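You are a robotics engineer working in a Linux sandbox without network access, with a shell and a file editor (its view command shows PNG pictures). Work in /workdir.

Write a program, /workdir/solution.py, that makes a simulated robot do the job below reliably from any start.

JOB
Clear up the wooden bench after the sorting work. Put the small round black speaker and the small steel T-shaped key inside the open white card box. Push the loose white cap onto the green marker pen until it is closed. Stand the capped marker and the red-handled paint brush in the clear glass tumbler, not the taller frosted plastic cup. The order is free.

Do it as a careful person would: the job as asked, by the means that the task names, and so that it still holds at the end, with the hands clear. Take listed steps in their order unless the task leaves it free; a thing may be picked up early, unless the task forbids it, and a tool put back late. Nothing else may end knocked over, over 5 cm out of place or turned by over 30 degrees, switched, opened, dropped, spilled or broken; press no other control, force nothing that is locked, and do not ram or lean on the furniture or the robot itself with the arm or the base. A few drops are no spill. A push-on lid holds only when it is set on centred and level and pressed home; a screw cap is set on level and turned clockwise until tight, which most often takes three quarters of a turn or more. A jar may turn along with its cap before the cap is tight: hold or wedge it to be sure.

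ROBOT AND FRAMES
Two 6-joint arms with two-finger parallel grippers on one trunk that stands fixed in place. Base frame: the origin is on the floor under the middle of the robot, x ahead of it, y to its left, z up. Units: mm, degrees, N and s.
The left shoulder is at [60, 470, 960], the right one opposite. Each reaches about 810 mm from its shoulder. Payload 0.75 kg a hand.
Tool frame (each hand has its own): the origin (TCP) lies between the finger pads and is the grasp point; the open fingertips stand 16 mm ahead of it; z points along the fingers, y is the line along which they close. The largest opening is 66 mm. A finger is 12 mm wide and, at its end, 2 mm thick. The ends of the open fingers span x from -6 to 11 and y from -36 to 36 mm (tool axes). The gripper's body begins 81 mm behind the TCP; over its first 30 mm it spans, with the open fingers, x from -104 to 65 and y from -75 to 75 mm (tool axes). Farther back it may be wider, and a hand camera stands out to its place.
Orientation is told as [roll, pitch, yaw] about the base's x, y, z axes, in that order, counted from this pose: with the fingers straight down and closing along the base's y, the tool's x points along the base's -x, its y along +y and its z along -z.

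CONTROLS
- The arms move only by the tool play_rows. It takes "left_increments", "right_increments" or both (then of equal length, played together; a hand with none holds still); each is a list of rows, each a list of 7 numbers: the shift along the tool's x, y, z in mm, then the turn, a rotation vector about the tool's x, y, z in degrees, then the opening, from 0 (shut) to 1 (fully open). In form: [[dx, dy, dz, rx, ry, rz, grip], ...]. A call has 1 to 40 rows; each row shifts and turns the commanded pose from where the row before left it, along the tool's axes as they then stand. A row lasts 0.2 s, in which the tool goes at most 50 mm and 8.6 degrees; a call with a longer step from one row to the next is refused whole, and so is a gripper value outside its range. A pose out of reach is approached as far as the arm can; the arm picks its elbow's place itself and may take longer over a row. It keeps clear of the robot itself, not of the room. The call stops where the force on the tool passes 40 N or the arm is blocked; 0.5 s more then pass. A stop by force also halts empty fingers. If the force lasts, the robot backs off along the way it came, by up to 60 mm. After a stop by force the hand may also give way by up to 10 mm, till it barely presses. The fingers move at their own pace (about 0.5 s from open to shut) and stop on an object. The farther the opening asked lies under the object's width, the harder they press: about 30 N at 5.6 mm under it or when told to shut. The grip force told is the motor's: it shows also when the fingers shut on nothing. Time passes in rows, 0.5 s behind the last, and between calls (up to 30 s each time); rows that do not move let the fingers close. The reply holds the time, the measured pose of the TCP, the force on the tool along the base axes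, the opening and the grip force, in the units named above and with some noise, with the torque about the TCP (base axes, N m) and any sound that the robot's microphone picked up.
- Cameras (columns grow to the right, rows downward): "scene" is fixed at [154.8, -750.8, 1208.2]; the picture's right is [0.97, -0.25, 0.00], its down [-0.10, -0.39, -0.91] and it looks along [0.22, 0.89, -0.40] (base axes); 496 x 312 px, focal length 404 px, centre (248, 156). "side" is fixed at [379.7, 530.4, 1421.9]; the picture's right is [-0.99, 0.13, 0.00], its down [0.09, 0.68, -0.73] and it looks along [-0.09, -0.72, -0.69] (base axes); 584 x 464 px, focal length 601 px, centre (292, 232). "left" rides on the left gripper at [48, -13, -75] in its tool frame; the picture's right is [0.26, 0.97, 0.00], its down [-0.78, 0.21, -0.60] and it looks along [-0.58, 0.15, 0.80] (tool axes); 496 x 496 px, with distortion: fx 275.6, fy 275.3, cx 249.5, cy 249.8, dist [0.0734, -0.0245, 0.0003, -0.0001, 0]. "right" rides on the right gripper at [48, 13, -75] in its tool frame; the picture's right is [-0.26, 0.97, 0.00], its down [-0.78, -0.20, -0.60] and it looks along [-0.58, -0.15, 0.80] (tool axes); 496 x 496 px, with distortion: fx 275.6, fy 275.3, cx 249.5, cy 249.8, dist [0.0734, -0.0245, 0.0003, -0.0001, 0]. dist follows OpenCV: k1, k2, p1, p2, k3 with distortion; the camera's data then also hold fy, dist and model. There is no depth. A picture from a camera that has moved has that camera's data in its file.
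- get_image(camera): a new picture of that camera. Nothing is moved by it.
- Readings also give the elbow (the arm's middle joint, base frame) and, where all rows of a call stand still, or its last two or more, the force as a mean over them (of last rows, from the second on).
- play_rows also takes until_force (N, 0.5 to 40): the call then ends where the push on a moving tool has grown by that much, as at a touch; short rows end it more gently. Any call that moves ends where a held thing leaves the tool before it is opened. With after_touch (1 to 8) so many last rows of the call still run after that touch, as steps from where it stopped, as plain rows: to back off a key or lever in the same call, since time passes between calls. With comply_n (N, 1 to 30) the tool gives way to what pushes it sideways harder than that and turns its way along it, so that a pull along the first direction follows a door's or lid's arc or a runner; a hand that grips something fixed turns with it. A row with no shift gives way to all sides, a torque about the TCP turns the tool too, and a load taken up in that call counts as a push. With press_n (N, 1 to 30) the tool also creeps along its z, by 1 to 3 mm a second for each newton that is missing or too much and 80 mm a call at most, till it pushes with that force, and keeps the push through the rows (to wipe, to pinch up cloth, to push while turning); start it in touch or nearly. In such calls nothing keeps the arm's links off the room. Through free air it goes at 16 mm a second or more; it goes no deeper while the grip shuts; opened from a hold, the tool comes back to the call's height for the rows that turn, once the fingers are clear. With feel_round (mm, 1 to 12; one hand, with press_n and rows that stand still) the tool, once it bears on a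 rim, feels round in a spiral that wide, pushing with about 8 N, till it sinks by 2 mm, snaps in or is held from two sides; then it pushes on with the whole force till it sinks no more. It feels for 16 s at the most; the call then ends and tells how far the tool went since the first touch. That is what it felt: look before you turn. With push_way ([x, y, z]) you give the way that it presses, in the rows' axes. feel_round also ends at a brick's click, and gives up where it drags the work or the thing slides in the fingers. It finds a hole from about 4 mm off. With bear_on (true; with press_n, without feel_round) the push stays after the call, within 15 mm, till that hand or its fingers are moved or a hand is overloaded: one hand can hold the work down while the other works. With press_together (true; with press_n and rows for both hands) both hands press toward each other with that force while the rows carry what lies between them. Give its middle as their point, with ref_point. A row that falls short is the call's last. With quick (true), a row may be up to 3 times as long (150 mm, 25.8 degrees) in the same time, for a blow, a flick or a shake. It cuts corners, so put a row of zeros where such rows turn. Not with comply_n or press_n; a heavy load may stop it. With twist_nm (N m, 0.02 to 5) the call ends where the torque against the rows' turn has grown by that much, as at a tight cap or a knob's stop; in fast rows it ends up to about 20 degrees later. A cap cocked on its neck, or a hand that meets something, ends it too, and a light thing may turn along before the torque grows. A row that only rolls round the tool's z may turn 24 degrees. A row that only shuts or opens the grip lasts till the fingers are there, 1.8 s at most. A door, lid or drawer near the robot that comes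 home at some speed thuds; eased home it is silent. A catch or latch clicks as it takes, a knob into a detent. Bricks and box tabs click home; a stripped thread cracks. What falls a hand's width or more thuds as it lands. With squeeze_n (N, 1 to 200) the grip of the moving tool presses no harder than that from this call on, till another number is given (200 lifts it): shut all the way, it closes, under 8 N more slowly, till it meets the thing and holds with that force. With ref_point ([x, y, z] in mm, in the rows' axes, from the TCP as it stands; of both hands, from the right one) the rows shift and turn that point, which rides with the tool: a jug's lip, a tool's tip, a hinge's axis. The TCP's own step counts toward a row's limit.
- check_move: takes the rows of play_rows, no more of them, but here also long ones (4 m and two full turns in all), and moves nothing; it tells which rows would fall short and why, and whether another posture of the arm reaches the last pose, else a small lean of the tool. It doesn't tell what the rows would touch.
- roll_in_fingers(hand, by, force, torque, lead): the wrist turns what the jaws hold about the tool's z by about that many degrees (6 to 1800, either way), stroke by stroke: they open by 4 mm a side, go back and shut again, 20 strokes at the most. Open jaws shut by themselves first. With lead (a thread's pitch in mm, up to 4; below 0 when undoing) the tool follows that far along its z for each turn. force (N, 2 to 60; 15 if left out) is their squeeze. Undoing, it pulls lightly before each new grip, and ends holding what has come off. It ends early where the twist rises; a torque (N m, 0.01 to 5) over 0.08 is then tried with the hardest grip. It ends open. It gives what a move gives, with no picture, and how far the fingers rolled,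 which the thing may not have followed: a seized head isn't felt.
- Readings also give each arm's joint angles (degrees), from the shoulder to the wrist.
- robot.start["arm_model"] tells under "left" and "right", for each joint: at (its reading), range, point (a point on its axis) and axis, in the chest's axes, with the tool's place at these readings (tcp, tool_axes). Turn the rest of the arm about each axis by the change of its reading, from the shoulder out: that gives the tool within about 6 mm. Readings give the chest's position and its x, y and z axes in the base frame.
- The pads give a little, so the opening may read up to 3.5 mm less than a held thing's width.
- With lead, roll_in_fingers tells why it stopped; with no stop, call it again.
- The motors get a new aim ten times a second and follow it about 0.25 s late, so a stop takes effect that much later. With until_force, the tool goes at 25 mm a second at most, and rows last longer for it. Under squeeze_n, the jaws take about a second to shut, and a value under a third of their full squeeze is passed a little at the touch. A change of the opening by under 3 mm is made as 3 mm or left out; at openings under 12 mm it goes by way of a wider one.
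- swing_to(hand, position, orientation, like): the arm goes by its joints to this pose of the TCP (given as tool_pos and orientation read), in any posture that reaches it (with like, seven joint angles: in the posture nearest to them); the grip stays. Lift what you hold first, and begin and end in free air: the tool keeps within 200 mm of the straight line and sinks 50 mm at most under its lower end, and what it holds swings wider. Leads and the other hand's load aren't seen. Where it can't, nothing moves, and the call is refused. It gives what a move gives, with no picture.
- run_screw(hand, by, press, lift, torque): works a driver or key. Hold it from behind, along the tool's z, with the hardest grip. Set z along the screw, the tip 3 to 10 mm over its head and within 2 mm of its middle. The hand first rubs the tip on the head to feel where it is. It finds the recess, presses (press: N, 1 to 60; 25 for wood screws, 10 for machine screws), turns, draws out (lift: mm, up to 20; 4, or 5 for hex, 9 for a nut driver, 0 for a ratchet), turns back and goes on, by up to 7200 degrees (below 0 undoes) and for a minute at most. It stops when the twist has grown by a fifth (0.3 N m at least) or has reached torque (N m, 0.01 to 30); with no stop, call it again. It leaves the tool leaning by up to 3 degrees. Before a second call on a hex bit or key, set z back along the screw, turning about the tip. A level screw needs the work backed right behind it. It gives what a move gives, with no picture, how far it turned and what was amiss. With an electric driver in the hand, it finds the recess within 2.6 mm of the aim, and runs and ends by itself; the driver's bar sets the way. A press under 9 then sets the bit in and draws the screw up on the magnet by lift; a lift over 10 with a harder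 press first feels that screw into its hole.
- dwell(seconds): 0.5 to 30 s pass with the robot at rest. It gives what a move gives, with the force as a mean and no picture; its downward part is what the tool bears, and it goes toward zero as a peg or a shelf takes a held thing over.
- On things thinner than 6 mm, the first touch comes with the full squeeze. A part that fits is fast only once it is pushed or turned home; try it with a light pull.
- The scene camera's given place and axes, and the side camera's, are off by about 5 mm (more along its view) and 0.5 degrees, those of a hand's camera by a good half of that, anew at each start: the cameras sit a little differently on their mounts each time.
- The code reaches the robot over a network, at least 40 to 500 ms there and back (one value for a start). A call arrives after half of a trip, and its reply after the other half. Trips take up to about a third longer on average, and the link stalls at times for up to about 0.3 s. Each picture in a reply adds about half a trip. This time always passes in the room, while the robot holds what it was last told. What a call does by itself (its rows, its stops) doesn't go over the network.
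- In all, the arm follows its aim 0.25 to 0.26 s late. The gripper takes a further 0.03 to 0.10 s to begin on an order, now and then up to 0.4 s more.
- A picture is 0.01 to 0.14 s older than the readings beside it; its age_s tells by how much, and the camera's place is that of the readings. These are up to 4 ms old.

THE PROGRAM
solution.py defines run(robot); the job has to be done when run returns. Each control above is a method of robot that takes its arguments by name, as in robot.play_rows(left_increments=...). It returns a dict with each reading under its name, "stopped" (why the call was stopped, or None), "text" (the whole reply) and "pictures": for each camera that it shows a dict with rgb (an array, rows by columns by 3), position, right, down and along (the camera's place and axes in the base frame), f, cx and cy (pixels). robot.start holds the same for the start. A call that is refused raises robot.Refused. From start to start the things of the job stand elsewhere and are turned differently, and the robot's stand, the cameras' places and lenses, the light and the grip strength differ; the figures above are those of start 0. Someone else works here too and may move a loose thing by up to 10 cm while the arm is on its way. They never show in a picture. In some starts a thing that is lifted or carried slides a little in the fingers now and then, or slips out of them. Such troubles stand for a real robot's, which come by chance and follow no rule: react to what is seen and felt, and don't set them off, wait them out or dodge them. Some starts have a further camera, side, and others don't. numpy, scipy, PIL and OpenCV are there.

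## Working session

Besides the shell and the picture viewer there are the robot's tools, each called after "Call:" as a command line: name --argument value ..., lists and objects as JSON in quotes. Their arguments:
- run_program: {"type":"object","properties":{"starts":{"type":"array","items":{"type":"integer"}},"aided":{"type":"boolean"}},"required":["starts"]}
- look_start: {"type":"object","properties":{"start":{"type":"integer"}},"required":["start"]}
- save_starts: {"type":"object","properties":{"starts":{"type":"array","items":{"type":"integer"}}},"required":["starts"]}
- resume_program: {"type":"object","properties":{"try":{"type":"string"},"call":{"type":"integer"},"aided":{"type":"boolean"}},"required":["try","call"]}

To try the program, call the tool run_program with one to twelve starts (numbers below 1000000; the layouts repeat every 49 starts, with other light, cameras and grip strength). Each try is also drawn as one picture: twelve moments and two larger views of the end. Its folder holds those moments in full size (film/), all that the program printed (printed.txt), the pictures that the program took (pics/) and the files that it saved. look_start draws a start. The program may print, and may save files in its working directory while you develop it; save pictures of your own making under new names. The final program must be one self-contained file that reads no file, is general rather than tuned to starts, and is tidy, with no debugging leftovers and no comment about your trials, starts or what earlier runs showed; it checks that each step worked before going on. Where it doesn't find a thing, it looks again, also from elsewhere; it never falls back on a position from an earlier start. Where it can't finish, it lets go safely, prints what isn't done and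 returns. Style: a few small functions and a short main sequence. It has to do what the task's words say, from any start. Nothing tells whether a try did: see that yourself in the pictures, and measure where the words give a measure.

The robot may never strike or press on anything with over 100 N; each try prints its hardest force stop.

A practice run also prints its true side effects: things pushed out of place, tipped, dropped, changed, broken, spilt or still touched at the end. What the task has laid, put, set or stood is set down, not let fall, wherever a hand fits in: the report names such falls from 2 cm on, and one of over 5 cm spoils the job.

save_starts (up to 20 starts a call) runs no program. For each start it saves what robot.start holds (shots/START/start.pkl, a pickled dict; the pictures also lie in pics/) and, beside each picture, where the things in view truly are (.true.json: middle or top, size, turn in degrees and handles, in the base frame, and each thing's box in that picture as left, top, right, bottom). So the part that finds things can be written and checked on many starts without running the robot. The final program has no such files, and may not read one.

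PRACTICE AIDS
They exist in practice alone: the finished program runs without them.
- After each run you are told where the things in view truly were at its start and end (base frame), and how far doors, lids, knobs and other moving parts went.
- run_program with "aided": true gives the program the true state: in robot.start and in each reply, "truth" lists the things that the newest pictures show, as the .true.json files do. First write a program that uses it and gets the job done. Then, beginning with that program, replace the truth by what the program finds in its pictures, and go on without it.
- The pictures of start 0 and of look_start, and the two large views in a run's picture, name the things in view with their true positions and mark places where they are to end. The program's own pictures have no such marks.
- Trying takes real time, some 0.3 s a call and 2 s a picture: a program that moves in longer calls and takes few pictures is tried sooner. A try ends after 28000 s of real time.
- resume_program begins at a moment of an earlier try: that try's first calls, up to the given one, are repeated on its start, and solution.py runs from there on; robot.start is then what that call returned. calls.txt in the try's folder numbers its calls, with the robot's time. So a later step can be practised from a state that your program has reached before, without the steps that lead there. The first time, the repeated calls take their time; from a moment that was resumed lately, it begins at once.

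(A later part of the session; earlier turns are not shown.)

```bash
cd /workdir; cat src/h_mate.py src/f_room.py
```

```text
# ---------------------------------------------------------------- capping the marker

PROBE = False
NECK_END, SEAT_DEPTH = 47.5 * Z, 14
HANDS_APART, STAND_OFF = 36, shift(0, 0, -55)
STIFFNESS = np.array([150, 250, 280, 60, 150, 1e4])  # of the joints, N m / rad


def plan_meeting(room, arm, other, relation, back):
    """Tool poses at which the other hand meets what this one holds, turned about its axis at will."""
    thing = arm.load

    def tools(values):
        at = shift(values[:3]) @ turn(Z, values[3]) @ turn(Y, values[4]) @ turn(Z, values[5])
        return at @ inv(thing.hold), at @ turn(Z, values[6]) @ relation

    def cost(values):
        first, second = tools(values)
        total = strain(room, arm, [first], 15) + strain(room, other, [second, second @ back], 15)
        if total < 5000:
            mine, theirs = joints_for(inv(arm.base) @ first), joints_for(inv(other.base) @ second)
            total += 30 * max(0, 15 - between(arm.balls(mine, 30), other.balls(theirs, 30)))
            total += 0.3 * max(0, 95 - min(mine[2], theirs[2])) + 0.1 * max(0, 55 - min(mine[4], theirs[4]))
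        return total + 15 * abs(first[:3, 1] @ second[:3, 1]) + 0.05 * values[2] + 0.05 * abs(values[0] - 100)

    bounds = [(-50, room.wall - 100), (-300, 300), (60, 260), (-180, 180), (20, 100), (-180, 180), (-180, 180)]
    return tools(cheapest(cost, bounds, "bring the hands together")[0])


def bring_together(room, arm, first, second):
    """Takes this hand to the first pose, and then the other hand to the second."""
    room.park(arm.other)
    room.travel(arm, arm.solve(first))
    room.travel(arm.other, arm.other.solve(second))


def let_go(arm):
    """Leaves the load to the other hand."""
    arm.load = None
    arm.grip(45)
    arm.glide(arm.tool @ STAND_OFF, 10)


def hand_over(room, giver, taker):
    """Passes the marker from one hand to the other in the air."""
    marker, along = giver.load, GRIPS["marker"][0]
    relation = inv(shift(0, 0, 4) @ turn(Y, -90) @ shift(0, 0, -along))
    first, second = plan_meeting(room, giver, taker, relation, STAND_OFF)
    taker.opening = marker.width(along) + PLAY
    bring_together(room, giver, first, second @ STAND_OFF)
    at = fit_load(giver, room.picture(giver))
    try:
        reach_for(taker, at @ inv(first @ marker.hold) @ second)
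        close_on(taker, marker, at, along)
    except Trouble:
        let_go(taker)
        raise
    let_go(giver)
    marker.hold = inv(taker.tool) @ fit_load(taker, room.picture(taker))


def neck_in_cap(marker_arm, cap_arm):
    """The end of the marker's neck in the frame of the cap, whose z points inward from its mouth."""
    return apply(inv(cap_arm.held_at) @ marker_arm.held_at, NECK_END)


def in_line(marker_arm, cap_arm, depth):
    """The pose of the cap's hand that sets the cap on the marker's axis, the neck so deep inside."""
    mouth = marker_arm.held_at @ shift(NECK_END - depth * Z)
    now = inv(mouth) @ cap_arm.held_at
    return mouth @ turn(Z, np.degrees(np.arctan2(now[1, 0], now[0, 0]))) @ inv(cap_arm.load.hold)


def sight_joint(room, marker_arm, cap_arm):
    """Measures with both cameras where the neck and the cap's mouth are."""
    views = [room.picture(marker_arm), room.picture(cap_arm)]
    for arm, point, (own, across) in ((marker_arm, NECK_END, views), (cap_arm, np.zeros(3), views[::-1])):
        at = fit_load(arm, own)
        seen, support = fit(arm.load, at, [across], shift(apply(at, point)), [1.5, 1.5, 1.5, 0, 0, 0])
        ends = np.array([apply(at, point), apply(seen, point)])
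        rays = unit(ends - [own.eye, across.eye])
        off_ray = 1.01 * np.eye(3) - rays[:, :, None] * rays[:, None]
        true = np.linalg.solve(off_ray.sum(0), (off_ray @ ends[..., None]).sum(0))[:, 0]
        note("across", round(support, 2), round(np.linalg.norm(true - ends[0]), 1))
        arm.load.hold = inv(arm.tool) @ shift(true - ends[0]) @ at


def centre_cap(marker_arm, cap_arm):
    """Brings the neck onto the cap's axis by the wrists alone, which stick less than the shoulders."""
    arms = marker_arm, cap_arm
    neck = apply(marker_arm.held_at, NECK_END)
    step = -cap_arm.held_at[:3, :2] @ neck_in_cap(*arms)[:2]
    wrists = [apply(arm.tool, -WRIST_TO_TCP * Z) for arm in arms]
    run = np.vstack([np.cross(np.eye(3), neck - wrists[0]), np.cross(np.eye(3), wrists[1] - neck)]).T
    spins = np.degrees(np.linalg.pinv(run) @ step).reshape(2, 3)
    marker_arm.follow(*([joints_for(inv(arm.base) @ shift(wrist) @ turn(spin) @ shift(-wrist) @ arm.tool)]
                        for arm, wrist, spin in zip(arms, wrists, spins)))


def enter(marker_arm, cap_arm):
    """Feeds the cap over the neck in short steps, centring it in between."""
    trace = []
    for step in range(24):
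        *aside, depth = neck_in_cap(marker_arm, cap_arm)
        trace.append(round(depth))
        if depth > 4:
            note("enter", trace, np.round(aside, 1))
            return True
        if np.hypot(*aside) > 0.9 and step % 3 < 2:
            centre_cap(marker_arm, cap_arm)
        else:
            cap_arm.glide(shift(-4 * cap_arm.held_at[:3, 2]) @ cap_arm.tool, 4)
    note("enter", trace)
    return False


def yielding(arm, point, force):
    """How far the soft joints' aims must lead for the hand to push with this force at that point."""
    carried = apply(inv(arm.tool), point)
    runs = [apply(arm.tool_at(arm.q + step), carried) - point for step in np.degrees(np.eye(6) * 0.001)]
    return np.degrees(np.array(runs) @ force / STIFFNESS)


def press_home(marker_arm, cap_arm):
    """Presses harder and harder along the axis till the cap snaps home or slides in the fingers."""
    arms, mouth, marker_arm.heard = (marker_arm, cap_arm), cap_arm.held_at, ""
    per_newton = {arm: yielding(arm, mouth[:3, 3], way * mouth[:3, 2]) for arm, way in zip(arms, (1, -1))}
    starts, aims, trace = {arm: arm.q for arm in arms}, {arm: arm.q + arm.lead for arm in arms}, []
    for force in np.arange(10, 41, 2.5):
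        before, aims = aims, {arm: starts[arm] + force * per_newton[arm] for arm in arms}
        stopped = steer({arm: [*np.linspace(before[arm], aims[arm], 3), *[aims[arm]] * 3] for arm in arms})
        trace.append((force, round(neck_in_cap(*arms)[2], 1), *[round(np.linalg.norm(a.reply.get(a.name + "_mean force", a.force))) for a in arms], "S" * bool(stopped) + marker_arm.reply.get("heard", "")))
        if stopped:
            starts = aims = {arm: arm.q for arm in arms}
        if (marker_arm.heard and not PROBE) or neck_in_cap(*arms)[2] > SEAT_DEPTH + 4:
            break
    note("press", marker_arm.heard, " ".join("/".join(map(str, t)) for t in trace), neck_in_cap(*arms).round(1), marker_arm.reply["left_gripper_force"], marker_arm.width, cap_arm.width)
    steer({arm: np.linspace(aims[arm], arm.q, 8) for arm in arms})
    marker_arm.lead = cap_arm.lead = np.zeros(6)
    return "snap" in marker_arm.heard


def put_cap_on(room, marker_arm, cap_arm):
    marker, cap = marker_arm.load, cap_arm.load
    back = cap.hold @ shift(0, 0, 55) @ inv(cap.hold)
    first, second = plan_meeting(room, marker_arm, cap_arm, shift(NECK_END - SEAT_DEPTH * Z) @ inv(cap.hold), back)
    bring_together(room, cap_arm, second @ back, first)
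    sight_joint(room, marker_arm, cap_arm)
    cap_arm.glide(in_line(marker_arm, cap_arm, -15), 6)
    sight_joint(room, marker_arm, cap_arm)
    if not (enter(marker_arm, cap_arm) and press_home(marker_arm, cap_arm)):
        cap_arm.glide(cap_arm.tool @ back, 6)
        raise Trouble("the cap did not snap home")
    capped = room["capped marker"]
    capped.hold, capped.taken_from = inv(cap_arm.tool) @ marker_arm.held_at, marker.taken_from
    cap_arm.load, cap_arm.failures = capped, 0
    let_go(marker_arm)


# ---------------------------------------------------------------- the room and ways through it

CLUTTER_HEIGHT = 30


class Room:
    """The arms, the bench and the things on it.

    The bench's frame has z up from its top and x from its front edge toward the wall.
    """

    def __init__(self, robot):
        self.robot = robot
        self.arms = [Arm(robot, "left"), Arm(robot, "right")]
        self.arms[0].other, self.arms[1].other = self.arms[::-1]
        self.wall = 480.0
        self.survey = []
        self.things = make_things()
        self.lean_zone = Thing("lean zone", [Part(None, 0, 185, 29, 100), Part(None, 185, 185.1, 100, 1)], [UPRIGHT])

    def __getitem__(self, name):
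        return next(thing for thing in self.things if thing.name == name)

    def change_frame(self, frame):
        for arm in self.arms:
            arm.stand = inv(frame) @ arm.stand
            arm.set_errors(arm.errors)
        for view in self.survey:
            view.place()

    def picture(self, arm):
        picture = self.robot.get_image(camera=arm.name)["pictures"][arm.name]
        return View(arm, picture)

    def clearance(self, arm, q, opening=None, touching=()):
        """The least distance from the arm and its load to what it is not meant to touch."""
        balls = arm.balls(q, max(arm.width, arm.opening) if opening is None else opening)
        balls, other = np.vstack([arm.load_balls(q), balls]), arm.other
        centres, radii = balls[:, :3], balls[:, 3]
        low = -len(PALM_BALLS) - 7 if "bench" in touching else 0
        robot = (moved(arm.stand, TRUNK_BALLS) if "other arm" in touching
                 else np.vstack([other.as_obstacle(), other.load_balls(other.q)]))
        return min((self.wall - centres[:, 0] - radii).min(), (centres[:, 2] - radii)[low:].min() - CLUTTER_HEIGHT,
                   between(balls, robot), between(balls[:-7], arm.upper_balls(q)),
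                   *((thing.distance(centres) - radii).min() for thing in self.standing(touching)))

    def route(self, arm, goal):
        """Joint angles to pass through on a free way to the goal; it is tight only near its ends."""
        ends = (arm.tool, self.clearance(arm, arm.q) - 4), (arm.tool_at(goal), max(self.clearance(arm, goal), 0) - 4)

        def spare(q):
            tool = arm.tool_at(q)
            return self.clearance(arm, q) - min(20, *(least + 0.15 * sum(gap(tool, end)) for end, least in ends))

        def free(a, b):
            steps = np.linspace(a, b, int(np.abs((b - a) * [2, 2, 2, 1, 1, 1]).max() / 4) + 2)
            return all(spare(q) > 0 for q in RANDOM.permutation(steps))

        if free(arm.q, goal):
            return [goal]
        trees = [[arm.q]], [[goal]]
        for spread in np.resize(np.geomspace(3, 40, 100), 600):
            via = arm.q + RANDOM.uniform() * (goal - arm.q) + RANDOM.normal(0, spread, 6)
            via = np.clip(via - [0, spread / 2, 0, 0, 0, 0], JOINT_LOW, JOINT_HIGH)
            if spare(via) < 8:
                continue
            ways = [min(tree, key=lambda way: np.linalg.norm(way[-1] - via)) for tree in trees]
            joined = [free(way[-1], via) for way in ways]
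            if all(joined):
                return ways[0][1:] + [via] + ways[1][::-1]
            for tree, way in itertools.compress(zip(trees, ways), joined):
                tree.append(way + [via])
        raise Trouble(f"the {arm.name} arm finds no free way")

    def travel(self, arm, goal):
        stops = [arm.q] + self.route(arm, goal)
        stopped = arm.follow([q for a, b in zip(stops, stops[1:]) for q in arm.arc(a, b)])
        if stopped or gap(arm.tool, arm.tool_at(goal))[0] > 30:
            raise Trouble(f"the {arm.name} arm was stopped on its way: {stopped}")

    def rise(self, arm):
        """Lifts the hand by a little, slanting away from what stands near."""
        def room_on_way(goal):
            path = arm.line(arm.tool, goal, 12)
            return sum(min(self.clearance(arm, q, touching=["bench"]), 20) for q in path) if path else -np.inf

        arm.glide(max((shift(x, y, 55) @ arm.tool for x in (0, -20, 20) for y in (0, -20, 20)), key=room_on_way), 12)

    def park(self, arm):
        """Takes the arm out of the way to its own side; a load stays over the bench."""
        side = np.sign(arm.shoulder[1])
        goal = arm.solve(arm.stand @ shift(290, side * 380, 1060) @ FINGERS_DOWN)
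        if arm.load:
            goal = nearest(arm, self.viewpoints(arm, [110, side * 230, 0], 110, (0, 25)) or [goal])
        if np.abs(goal - arm.q).max() > 5:
            self.travel(arm, goal)

    def in_sight(self, arm, q, target):
        """Whether the hand's camera has a free line to the target in this posture."""
        line = np.linspace(apply(arm.tool_at(q), CAMERA_PLACE), target, 25)[:-1]
        robot = arm.other.as_obstacle()
        apart = [thing for thing in self.standing() if np.hypot(*(thing.middle - target)[:2]) > 60]
        return ((cdist(line, robot[:, :3]) > robot[:, 3] + 10).all()
                and all(thing.distance(line).min() > 15 for thing in apart))

    def viewpoints(self, arm, target, reach, slant):
        """Free postures in which the fingers point at the target from about that far away."""
        postures = []
        for farther in np.linspace(0, 300, 600):
            aim = shift(target) @ lean(RANDOM.uniform(*slant) + farther / 15) @ turn(Z, RANDOM.uniform(0, 360))
            q = arm.solve(aim @ FINGERS_DOWN @ shift(0, 0, -reach - max(farther - 60, 0)))
            if (q is not None and q[2] > 45 and (np.abs(q[[3, 5]]) < 125).all()
                    and self.clearance(arm, q) > 30 and self.in_sight(arm, q, target)):
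                postures.append(q)
            if len(postures) == 30:
                break
        return postures

    def holder(self, thing):
        return next((arm for arm in self.arms if arm.load is thing), None)

    def relocate(self, thing, at):
        """Gives the thing a new pose; what it holds has gone along."""
        for each in self.standing([thing]):
            if isinstance(thing, Vessel) and thing.holds(each):
                each.pose = at @ inv(thing.pose) @ each.pose
        thing.pose = at

    def standing(self, but=()):
        """The things that are known to be on the bench."""
        return [thing for thing in (*self.things, self.lean_zone) if thing.pose is not None and thing not in but]


def by_reach(room, *things):
    return sorted(room.arms, key=lambda arm: sum(np.linalg.norm(arm.base[:3, 3] - thing.middle) for thing in things))


def nearest(arm, postures):
    return postures[cdist(postures, [arm.q]).argmin()]


def survey_view(room, arm, target, reach):
    """Takes a picture of the target from a posture unlike the earlier ones."""
    earlier = [view.read_q for view in room.survey if view.arm is arm] or [arm.q]
    postures = room.viewpoints(arm, target, reach, (5, 30))
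    if postures:
        novelty = cdist(postures, earlier).min(1) - 0.25 * cdist(postures, [arm.q])[:, 0]
        room.travel(arm, postures[novelty.argmax()])
        room.survey.append(room.picture(arm))


def bench_frame(marks):
    """The bench's frame and its depth, from the landmarks that lie in its top."""
    heights = marks[np.abs(marks[:, 2] + 40) < 140, 2]
    level = heights[np.argmax((np.abs(heights[:, None] - heights) < 4).sum(1))]
    ones, plane = np.c_[marks[:, :2], np.ones(len(marks))], np.array([0, 0, level])
    for tolerance in (8, 5, 3, 2, 2):
        top = np.abs(ones @ plane - marks[:, 2]) < tolerance
        plane = np.linalg.lstsq(ones[top], marks[top, 2], rcond=None)[0]
    level = shift(0, 0, plane[2]) @ turn(np.degrees([plane[1], -plane[0], 0]))
    flat = apply(inv(level), marks[top])
    flat = flat[cKDTree(flat).query(flat, 4)[0][:, -1] < 45]
    frames = [turn(Z, angle) for angle in np.arange(-85, 85, 0.25)]
    spans = np.array([np.percentile(flat @ frame[:3, 0], [0.2, 99.8]) for frame in frames])
    best = np.argmin(spans[:, 1] - spans[:, 0])
    return level @ frames[best] @ shift(spans[best, 0] * X), np.ptp(spans[best])


def measure_bench(room):
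    frame, room.wall = bench_frame(calibrate(room.arms, room.survey))
    room.change_frame(frame)
    angle, front, back = Chart(room.survey, room.wall).edges()
    room.change_frame(turn(Z, angle) @ shift(front * X))
    room.wall = back - front


def park_both(room):
    for arm in room.arms:
        room.park(arm)


def survey(room):
    """Looks over the bench, and from the pictures calibrates the arms and measures the bench."""
    park_both(room)
    for arm, side in zip(room.arms, (1, -1)):
        for along in (200, 120, 40, 0, 80, 160):
            survey_view(room, arm, [450, side * along, 0], 330)
        room.park(arm)
    measure_bench(room)
    for arm, side in zip(room.arms, (1, -1)):
        for along in (300, 220, 140, 60, -20, -100, 20, 180):
            survey_view(room, arm, [room.wall * RANDOM.uniform(0.25, 0.6), side * along, 0], 230)
        room.park(arm)
    measure_bench(room)
```

```bash
cd /workdir; cat src/a_kin.py src/b_arm.py; cat dev/logger.py mk.sh n.sh
```

```text
import contextlib
import itertools

import cv2
import numpy as np
from scipy import ndimage, optimize, sparse
from scipy.spatial import cKDTree
from scipy.spatial.distance import cdist
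from scipy.spatial.transform import Rotation

X, Y, Z = np.eye(3)
UPRIGHT = np.eye(4)
RANDOM = np.random.default_rng(0)


class Trouble(Exception):
    """A step did not work out."""


# ---------------------------------------------------------------- poses (4 x 4, mm, degrees)

def pose(place=(0, 0, 0), axes=np.eye(3)):
    out = UPRIGHT.copy()
    out[:3, :3], out[:3, 3] = axes, place
    return out


def shift(*place):
    return pose(np.ravel(place))


def turn(axis, degrees=1.0):
    return pose(axes=cv2.Rodrigues(np.radians(np.multiply(axis, degrees), dtype=float))[0])


def rotvec(frame):
    return Rotation.from_matrix(frame[:3, :3]).as_rotvec(degrees=True)


def inv(frame):
    return pose(-frame[:3, :3].T @ frame[:3, 3], frame[:3, :3].T)


def apply(frame, points):
    return np.asarray(points, float) @ frame[:3, :3].T + frame[:3, 3]


def unit(vector):
    return vector / (np.linalg.norm(vector, axis=-1, keepdims=True) + 1e-12)


def gap(a, b):
    """Distance and angle between two poses."""
    cosine = np.clip((np.sum(a[:3, :3] * b[:3, :3]) - 1) / 2, -1, 1)
    return np.linalg.norm(a[:3, 3] - b[:3, 3]), np.degrees(np.arccos(cosine))


def heading_of(frame):
    """Where the frame's z points, as seen from above."""
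    return np.degrees(np.arctan2(frame[1, 2], frame[0, 2]))


def lean(degrees):
    """A turn by so many degrees about a level axis drawn at random."""
    return turn(turn(Z, RANDOM.uniform(0, 360))[:3, 0], degrees)


# ---------------------------------------------------------------- arm kinematics and shape

UPPER_ARM, FOREARM, WRIST_TO_TCP = np.array([59.55, 0, 300]), 300.0, 199.7
JOINT_LOW = np.array([-120, -98, 30, -150, 15, -165])
JOINT_HIGH = np.array([120, 66, 165, 150, 118, 165])
JOINT_SPINS = np.array([np.pad(np.cross(np.eye(3), axis), (0, 1)) for axis in (Z, Y, Y, X, Y, X)])
TO_ELBOW, TO_WRIST = shift(UPPER_ARM) @ turn(Y, -90), shift(FOREARM * X)
TO_TOOL = shift(WRIST_TO_TCP * X) @ turn(Y, 90)
FINGERS_DOWN = turn(Y, 180)
FULL_OPENING = 66.0
CAMERA_PLACE = np.array([48, 0, -75])


def links(q):
    """The elbow's, the wrist's and the tool's frame at these joint angles, from the shoulder."""
    angles = np.radians(q)[:, None, None]
    joints = np.eye(4) + np.sin(angles) * JOINT_SPINS + (1 - np.cos(angles)) * JOINT_SPINS @ JOINT_SPINS
    elbow = joints[0] @ joints[1] @ TO_ELBOW @ joints[2]
    wrist = elbow @ TO_WRIST @ joints[3] @ joints[4]
    return elbow, wrist, wrist @ joints[5] @ TO_TOOL


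def joints_for(tool):
    """The elbow-up joint angles that give this tool pose, or None out of reach."""
    wrist = tool[:3, 3] - WRIST_TO_TCP * tool[:3, 2]
    span, upper = np.linalg.norm(wrist), np.linalg.norm(UPPER_ARM)
    if not 50 < span < upper + FOREARM:
        return None
    crank = np.arctan2(UPPER_ARM[0], UPPER_ARM[2])
    lift = np.arccos((upper ** 2 + span ** 2 - FOREARM ** 2) / (2 * upper * span))
    bend = np.arccos((span ** 2 - upper ** 2 - FOREARM ** 2) / (2 * upper * FOREARM))
    q = np.degrees([np.arctan2(wrist[1], wrist[0]),
                    np.arccos(wrist[2] / span) - lift - crank, bend + crank])
    m = (turn(Z, q[0]) @ turn(Y, q[1] + q[2] - 90)).T @ tool @ turn(Y, -90)
    return np.r_[q, np.degrees([np.arctan2(m[1, 0], -m[2, 0]), np.arccos(np.clip(m[0, 0], -1, 1)),
                                np.arctan2(m[0, 1], m[0, 2])])]


def finger_size(z):
    """A finger's half width and its thickness at that place along the tool."""
    return np.interp(z, [-60, -50, 0, 16], [18, 28, 10, 5.5]), np.interp(z, [-55, -40, -15, 16], [29, 26, 16, 2])


FINGER_BALLS = np.array([[x * (half - thick / 2), y * thick / 2, z, thick / 2]  # x, y, z, radius; shut
                         for z in (14.8, 12, 8, 3, -3, -10, -19, -30, -42, -55, -67)
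                         for half, thick in [finger_size(z)] for x in (-1, 0, 1) for y in (-1, 1)])
FINGER_EDGES = np.array([[x * half, y * thick, z] for z in range(16, -60, -2)
                         for half, thick in [finger_size(z)] for x in (-1, 1) for y in (-1, 1)])
PALM_BALLS = np.array([[x, y, -90, 18] for x in (-14, 6) for y in np.linspace(-60, 60, 7)]
                      + [[48, y, -88, 20] for y in (-18, 0, 18)]
                      + [[-80, y, z, 30] for y in (-10, 10) for z in (-108, -130)]
                      + [[0, 0, z, 42] for z in (-125, -160, -200)])
TRUNK_BALLS = np.array([[150, y, 805, 45] for y in range(-600, 601, 40)]
                       + [[60, y, z, 80] for y in (-470, 470) for z in (870, 950)])


def fingers(opening):
    return FINGER_BALLS + np.sign(FINGER_BALLS) * [0, opening / 2, 0, 0]


def moved(frame, balls):
    return np.column_stack([apply(frame, balls[:, :3]), balls[:, 3]])


def between(balls, others):
    return (cdist(balls[:, :3], others[:, :3]) - balls[:, 3:] - others[:, 3]).min()


# ---------------------------------------------------------------- moving an arm

USUAL_BENCH_HEIGHT = 750


def friction_band(q):
    """How many degrees each joint trails its aim; the shoulder's friction grows with its load."""
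    reach = np.linalg.norm(links(q)[1][:2, 3])
    return np.array([0.06, max(0.4, 0.9 + 0.0032 * (reach - 450)), 0.35, 0.06, 0.2, 0.15])


def eased(count):
    return (1 - np.cos(np.pi * np.arange(1, count + 1) / count)) / 2


class Arm:
    """One arm. Its poses are in the bench's frame and have the calibrated errors added.

    errors: the six joints' zeros, the camera's shift and turn, the shoulder's shift and tilt.
    """

    def __init__(self, robot, name):
        self.robot, self.name = robot, name
        self.shoulder = np.add(robot.start["chest position"], robot.start["arm_model"][name]["point"][1])
        self.stand = shift(0, 0, -USUAL_BENCH_HEIGHT)
        self.set_errors(np.zeros(17))
        self.lead = np.zeros(6)
        self.opening = FULL_OPENING
        self.load = self.other = None
        self.heard, self.failures = "", 0
        self.read(robot.start)

    def base_for(self, errors):
        return self.stand @ shift(self.shoulder + errors[12:15]) @ turn([*errors[15:], 0])

    def set_errors(self, errors):
        self.errors, self.base = errors, self.base_for(errors)

    def read(self, reply):
        spin = Rotation.from_euler("xyz", reply[self.name + "_orientation"], degrees=True)
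        q = joints_for(pose(reply[self.name + "_tool_pos"] - self.shoulder, spin.as_matrix()) @ FINGERS_DOWN)
        if q is not None:
            self.read_q = q
        self.width = reply[self.name + "_width"]
        self.force = np.array(reply[self.name + "_wrist_force"])
        self.reply = reply
        self.heard += str(reply.get("heard", ""))

    @property
    def held_at(self):
        return self.tool @ self.load.hold

    def check_load(self):
        if self.load and self.opening == 0 and self.width < 1.5:
            raise Trouble(f"the {self.unload().name} slipped out of the {self.name} hand")

    def unload(self):
        thing = self.load
        thing.last_pose, self.load = self.held_at, None
        return thing

    @property
    def q(self):
        return self.read_q + self.errors[:6]

    @property
    def tool(self):
        return self.tool_at(self.q)

    def tool_at(self, q):
        return self.base @ links(q)[2]

    def solve(self, tool):
        q = joints_for(inv(self.base) @ tool)
        return q if q is not None and (q > JOINT_LOW).all() and (q < JOINT_HIGH).all() else None

    def balls(self, q, opening):
        """Balls that fill the fingers, the palm and the forearm."""
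        elbow, wrist, tool = self.base @ links(q)
        forearm = np.linspace([*wrist[:3, 3], 35], [*elbow[:3, 3], 45], 7)
        return np.vstack([moved(tool, fingers(opening)), moved(tool, PALM_BALLS), forearm])

    def load_balls(self, q, radius=0):
        points = apply(self.tool_at(q) @ self.load.hold, self.load.samples) if self.load else np.zeros((0, 3))
        return np.c_[points, np.full(len(points), radius)]

    def upper_balls(self, q):
        return np.linspace([*self.base[:3, 3], 55], [*(self.base @ links(q)[0])[:3, 3], 50], 6)

    def as_obstacle(self):
        """Balls that fill this arm as it stands, and the trunk."""
        return np.vstack([self.balls(self.q, self.width), self.upper_balls(self.q),
                          moved(self.stand, TRUNK_BALLS)])

    def line(self, start, goal, speed):
        """Joint angles along a straight move at about speed mm a row, or None out of reach."""
        length, angle = gap(start, goal)
        spin = rotvec(inv(start) @ goal)
        path = [joints_for(inv(self.base) @ shift(s * (goal - start)[:3, 3]) @ start @ turn(spin, s))
                for s in eased(int(1.6 * max(length / speed, angle / 5)) + 1)]
        return None if any(q is None for q in path) else path

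    def arc(self, start, goal):
        """Joint angles along a move by the joints."""
        tools = [links(q)[2] for q in np.linspace(start, goal, 5)]
        length, angle = 4 * np.max([gap(a, b) for a, b in zip(tools, tools[1:])], axis=0)
        return [start + s * (goal - start) for s in eased(int(1.6 * max(length / 32, angle / 6.5)) + 1)]

    def aims_for(self, path):
        """The aims that take the joints along this path, each led by its friction."""
        stops = np.vstack([self.read_q, np.array(path) - self.errors[:6]])
        aims, lead, band = [self.read_q + self.lead], self.lead, friction_band(path[-1])
        for before, after in zip(stops, stops[1:]):
            lead = np.where(np.abs(after - before) > 0.02, np.sign(after - before) * band, lead)
            aims.append(after + lead)
        return aims + aims[-1:], lead, stops[-2]

    def follow(self, path, other_path=None):
        """Runs along joint angles, the other arm too if it has a path; tells why it stopped."""
        plans = {arm: arm.aims_for(way) for arm, way in ((self, path), (self.other, other_path)) if way}
        stopped = steer({arm: plan[0] for arm, plan in plans.items()})
        for arm, (aims, lead, last_but_one) in plans.items():
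            dragged, band = (arm.read_q - last_but_one) * np.sign(lead) > 0.03, friction_band(aims[-1])
            arm.lead = np.where(dragged, lead, np.clip(aims[-1] - arm.read_q, -band, band)) * (not stopped)
        return stopped

    def glide(self, goal, speed):
        """Moves the tool straight to the goal."""
        path = self.line(self.tool, goal, speed)
        stopped = self.follow(path) if path else "out of reach"
        if stopped:
            raise Trouble(f"the {self.name} hand was stopped: {stopped}")

    def settle(self, goal, tolerance=0.7):
        """Takes up what a move has left over."""
        for _ in range(4):
            off, angle = gap(self.tool, goal)
            q = joints_for(inv(self.base) @ goal)
            if q is None or (off < tolerance and angle < tolerance):
                break
            self.follow([q])

    def grip(self, opening):
        self.opening = float(np.clip(opening, 0, FULL_OPENING))
        return steer({self: [self.q] * 6})


def steer(aims):
    """Plays the rows that take each arm's aim through its joint angles; tells why they stopped."""
    rows = {}
    for arm, stops in aims.items():
        tools = [links(q)[2] for q in stops]
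        steps = [inv(a) @ b for a, b in zip(tools, tools[1:])]
        rows[arm.name + "_increments"] = [np.r_[step[:3, 3], rotvec(step), min(arm.opening / FULL_OPENING, 1)].tolist()
                                          for step in steps]
    for first in range(0, len(steps), 40):
        try:
            reply = arm.robot.play_rows(**{name: some[first:first + 40] for name, some in rows.items()})
        except arm.robot.Refused as refusal:
            raise Trouble(f"a move was refused: {refusal}") from None
        arm.read(reply)
        arm.other.read(reply)
        arm.check_load()
        arm.other.check_load()
        if reply["stopped"]:
            return reply["stopped"]


import pickle as _pk
class _Log:
    def __init__(s,r): s._r=r;s.start=r.start;s.Refused=r.Refused;s.L=[('start',{},r.start)]
    def __getattr__(s,n):
        f=getattr(s._r,n)
        def g(**k):
            o=f(**k);s.L.append((n,k,o));return o
        return g
_notes=[];_log=[]
def note(*w):
    _notes.append('%d '%(len(_log[0].L)-1)+' '.join(map(str,w)).replace('np.float64',''))
    if w[0] in ('TROUBLE',): print(_notes[-1])
def save_state(room):
    _pk.dump({t.name:(t.pose,t.hold) for t in room.things},open('things.pkl','wb'))
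    _pk.dump((room.arms[0].stand,[a.errors for a in room.arms],room.wall),open('cal.pkl','wb'))
_run=run
def run(robot):
    np.set_printoptions(linewidth=200,suppress=True,precision=2)
    r=_Log(robot);_log[:]=[r];_notes.clear()
    try: _run(r)
    finally:
        for n,k,o in r.L:
            for c in [c for c in o.get('pictures',{}) if n!='get_image']: o['pictures'][c]['rgb']=o['pictures'][c]['rgb'] if n=='start' else None
        _pk.dump(r.L,open('log.pkl','wb'));open('notes.txt','w').write('\n'.join(_notes)+'\n')
#!/bin/sh
cat src/*.py "$@" dev/logger.py > solution.py
#!/bin/sh
# n.sh run_start [pattern]
r=runs/$(echo $1 | sed 's/_/_start/'); grep -v 'take the\|put the\| id [a-z]* \[\]' $r/notes.txt | grep "${2:-.}" | sed 's/  */ /g; s/\[ /[/g; s/\. / /g; s/\.\]/]/g' | cut -c1-170 | awk '{if($1==p){$1="";printf "%s;",$0}else{printf " |%s;",$0;p=$1}}'; echo
```

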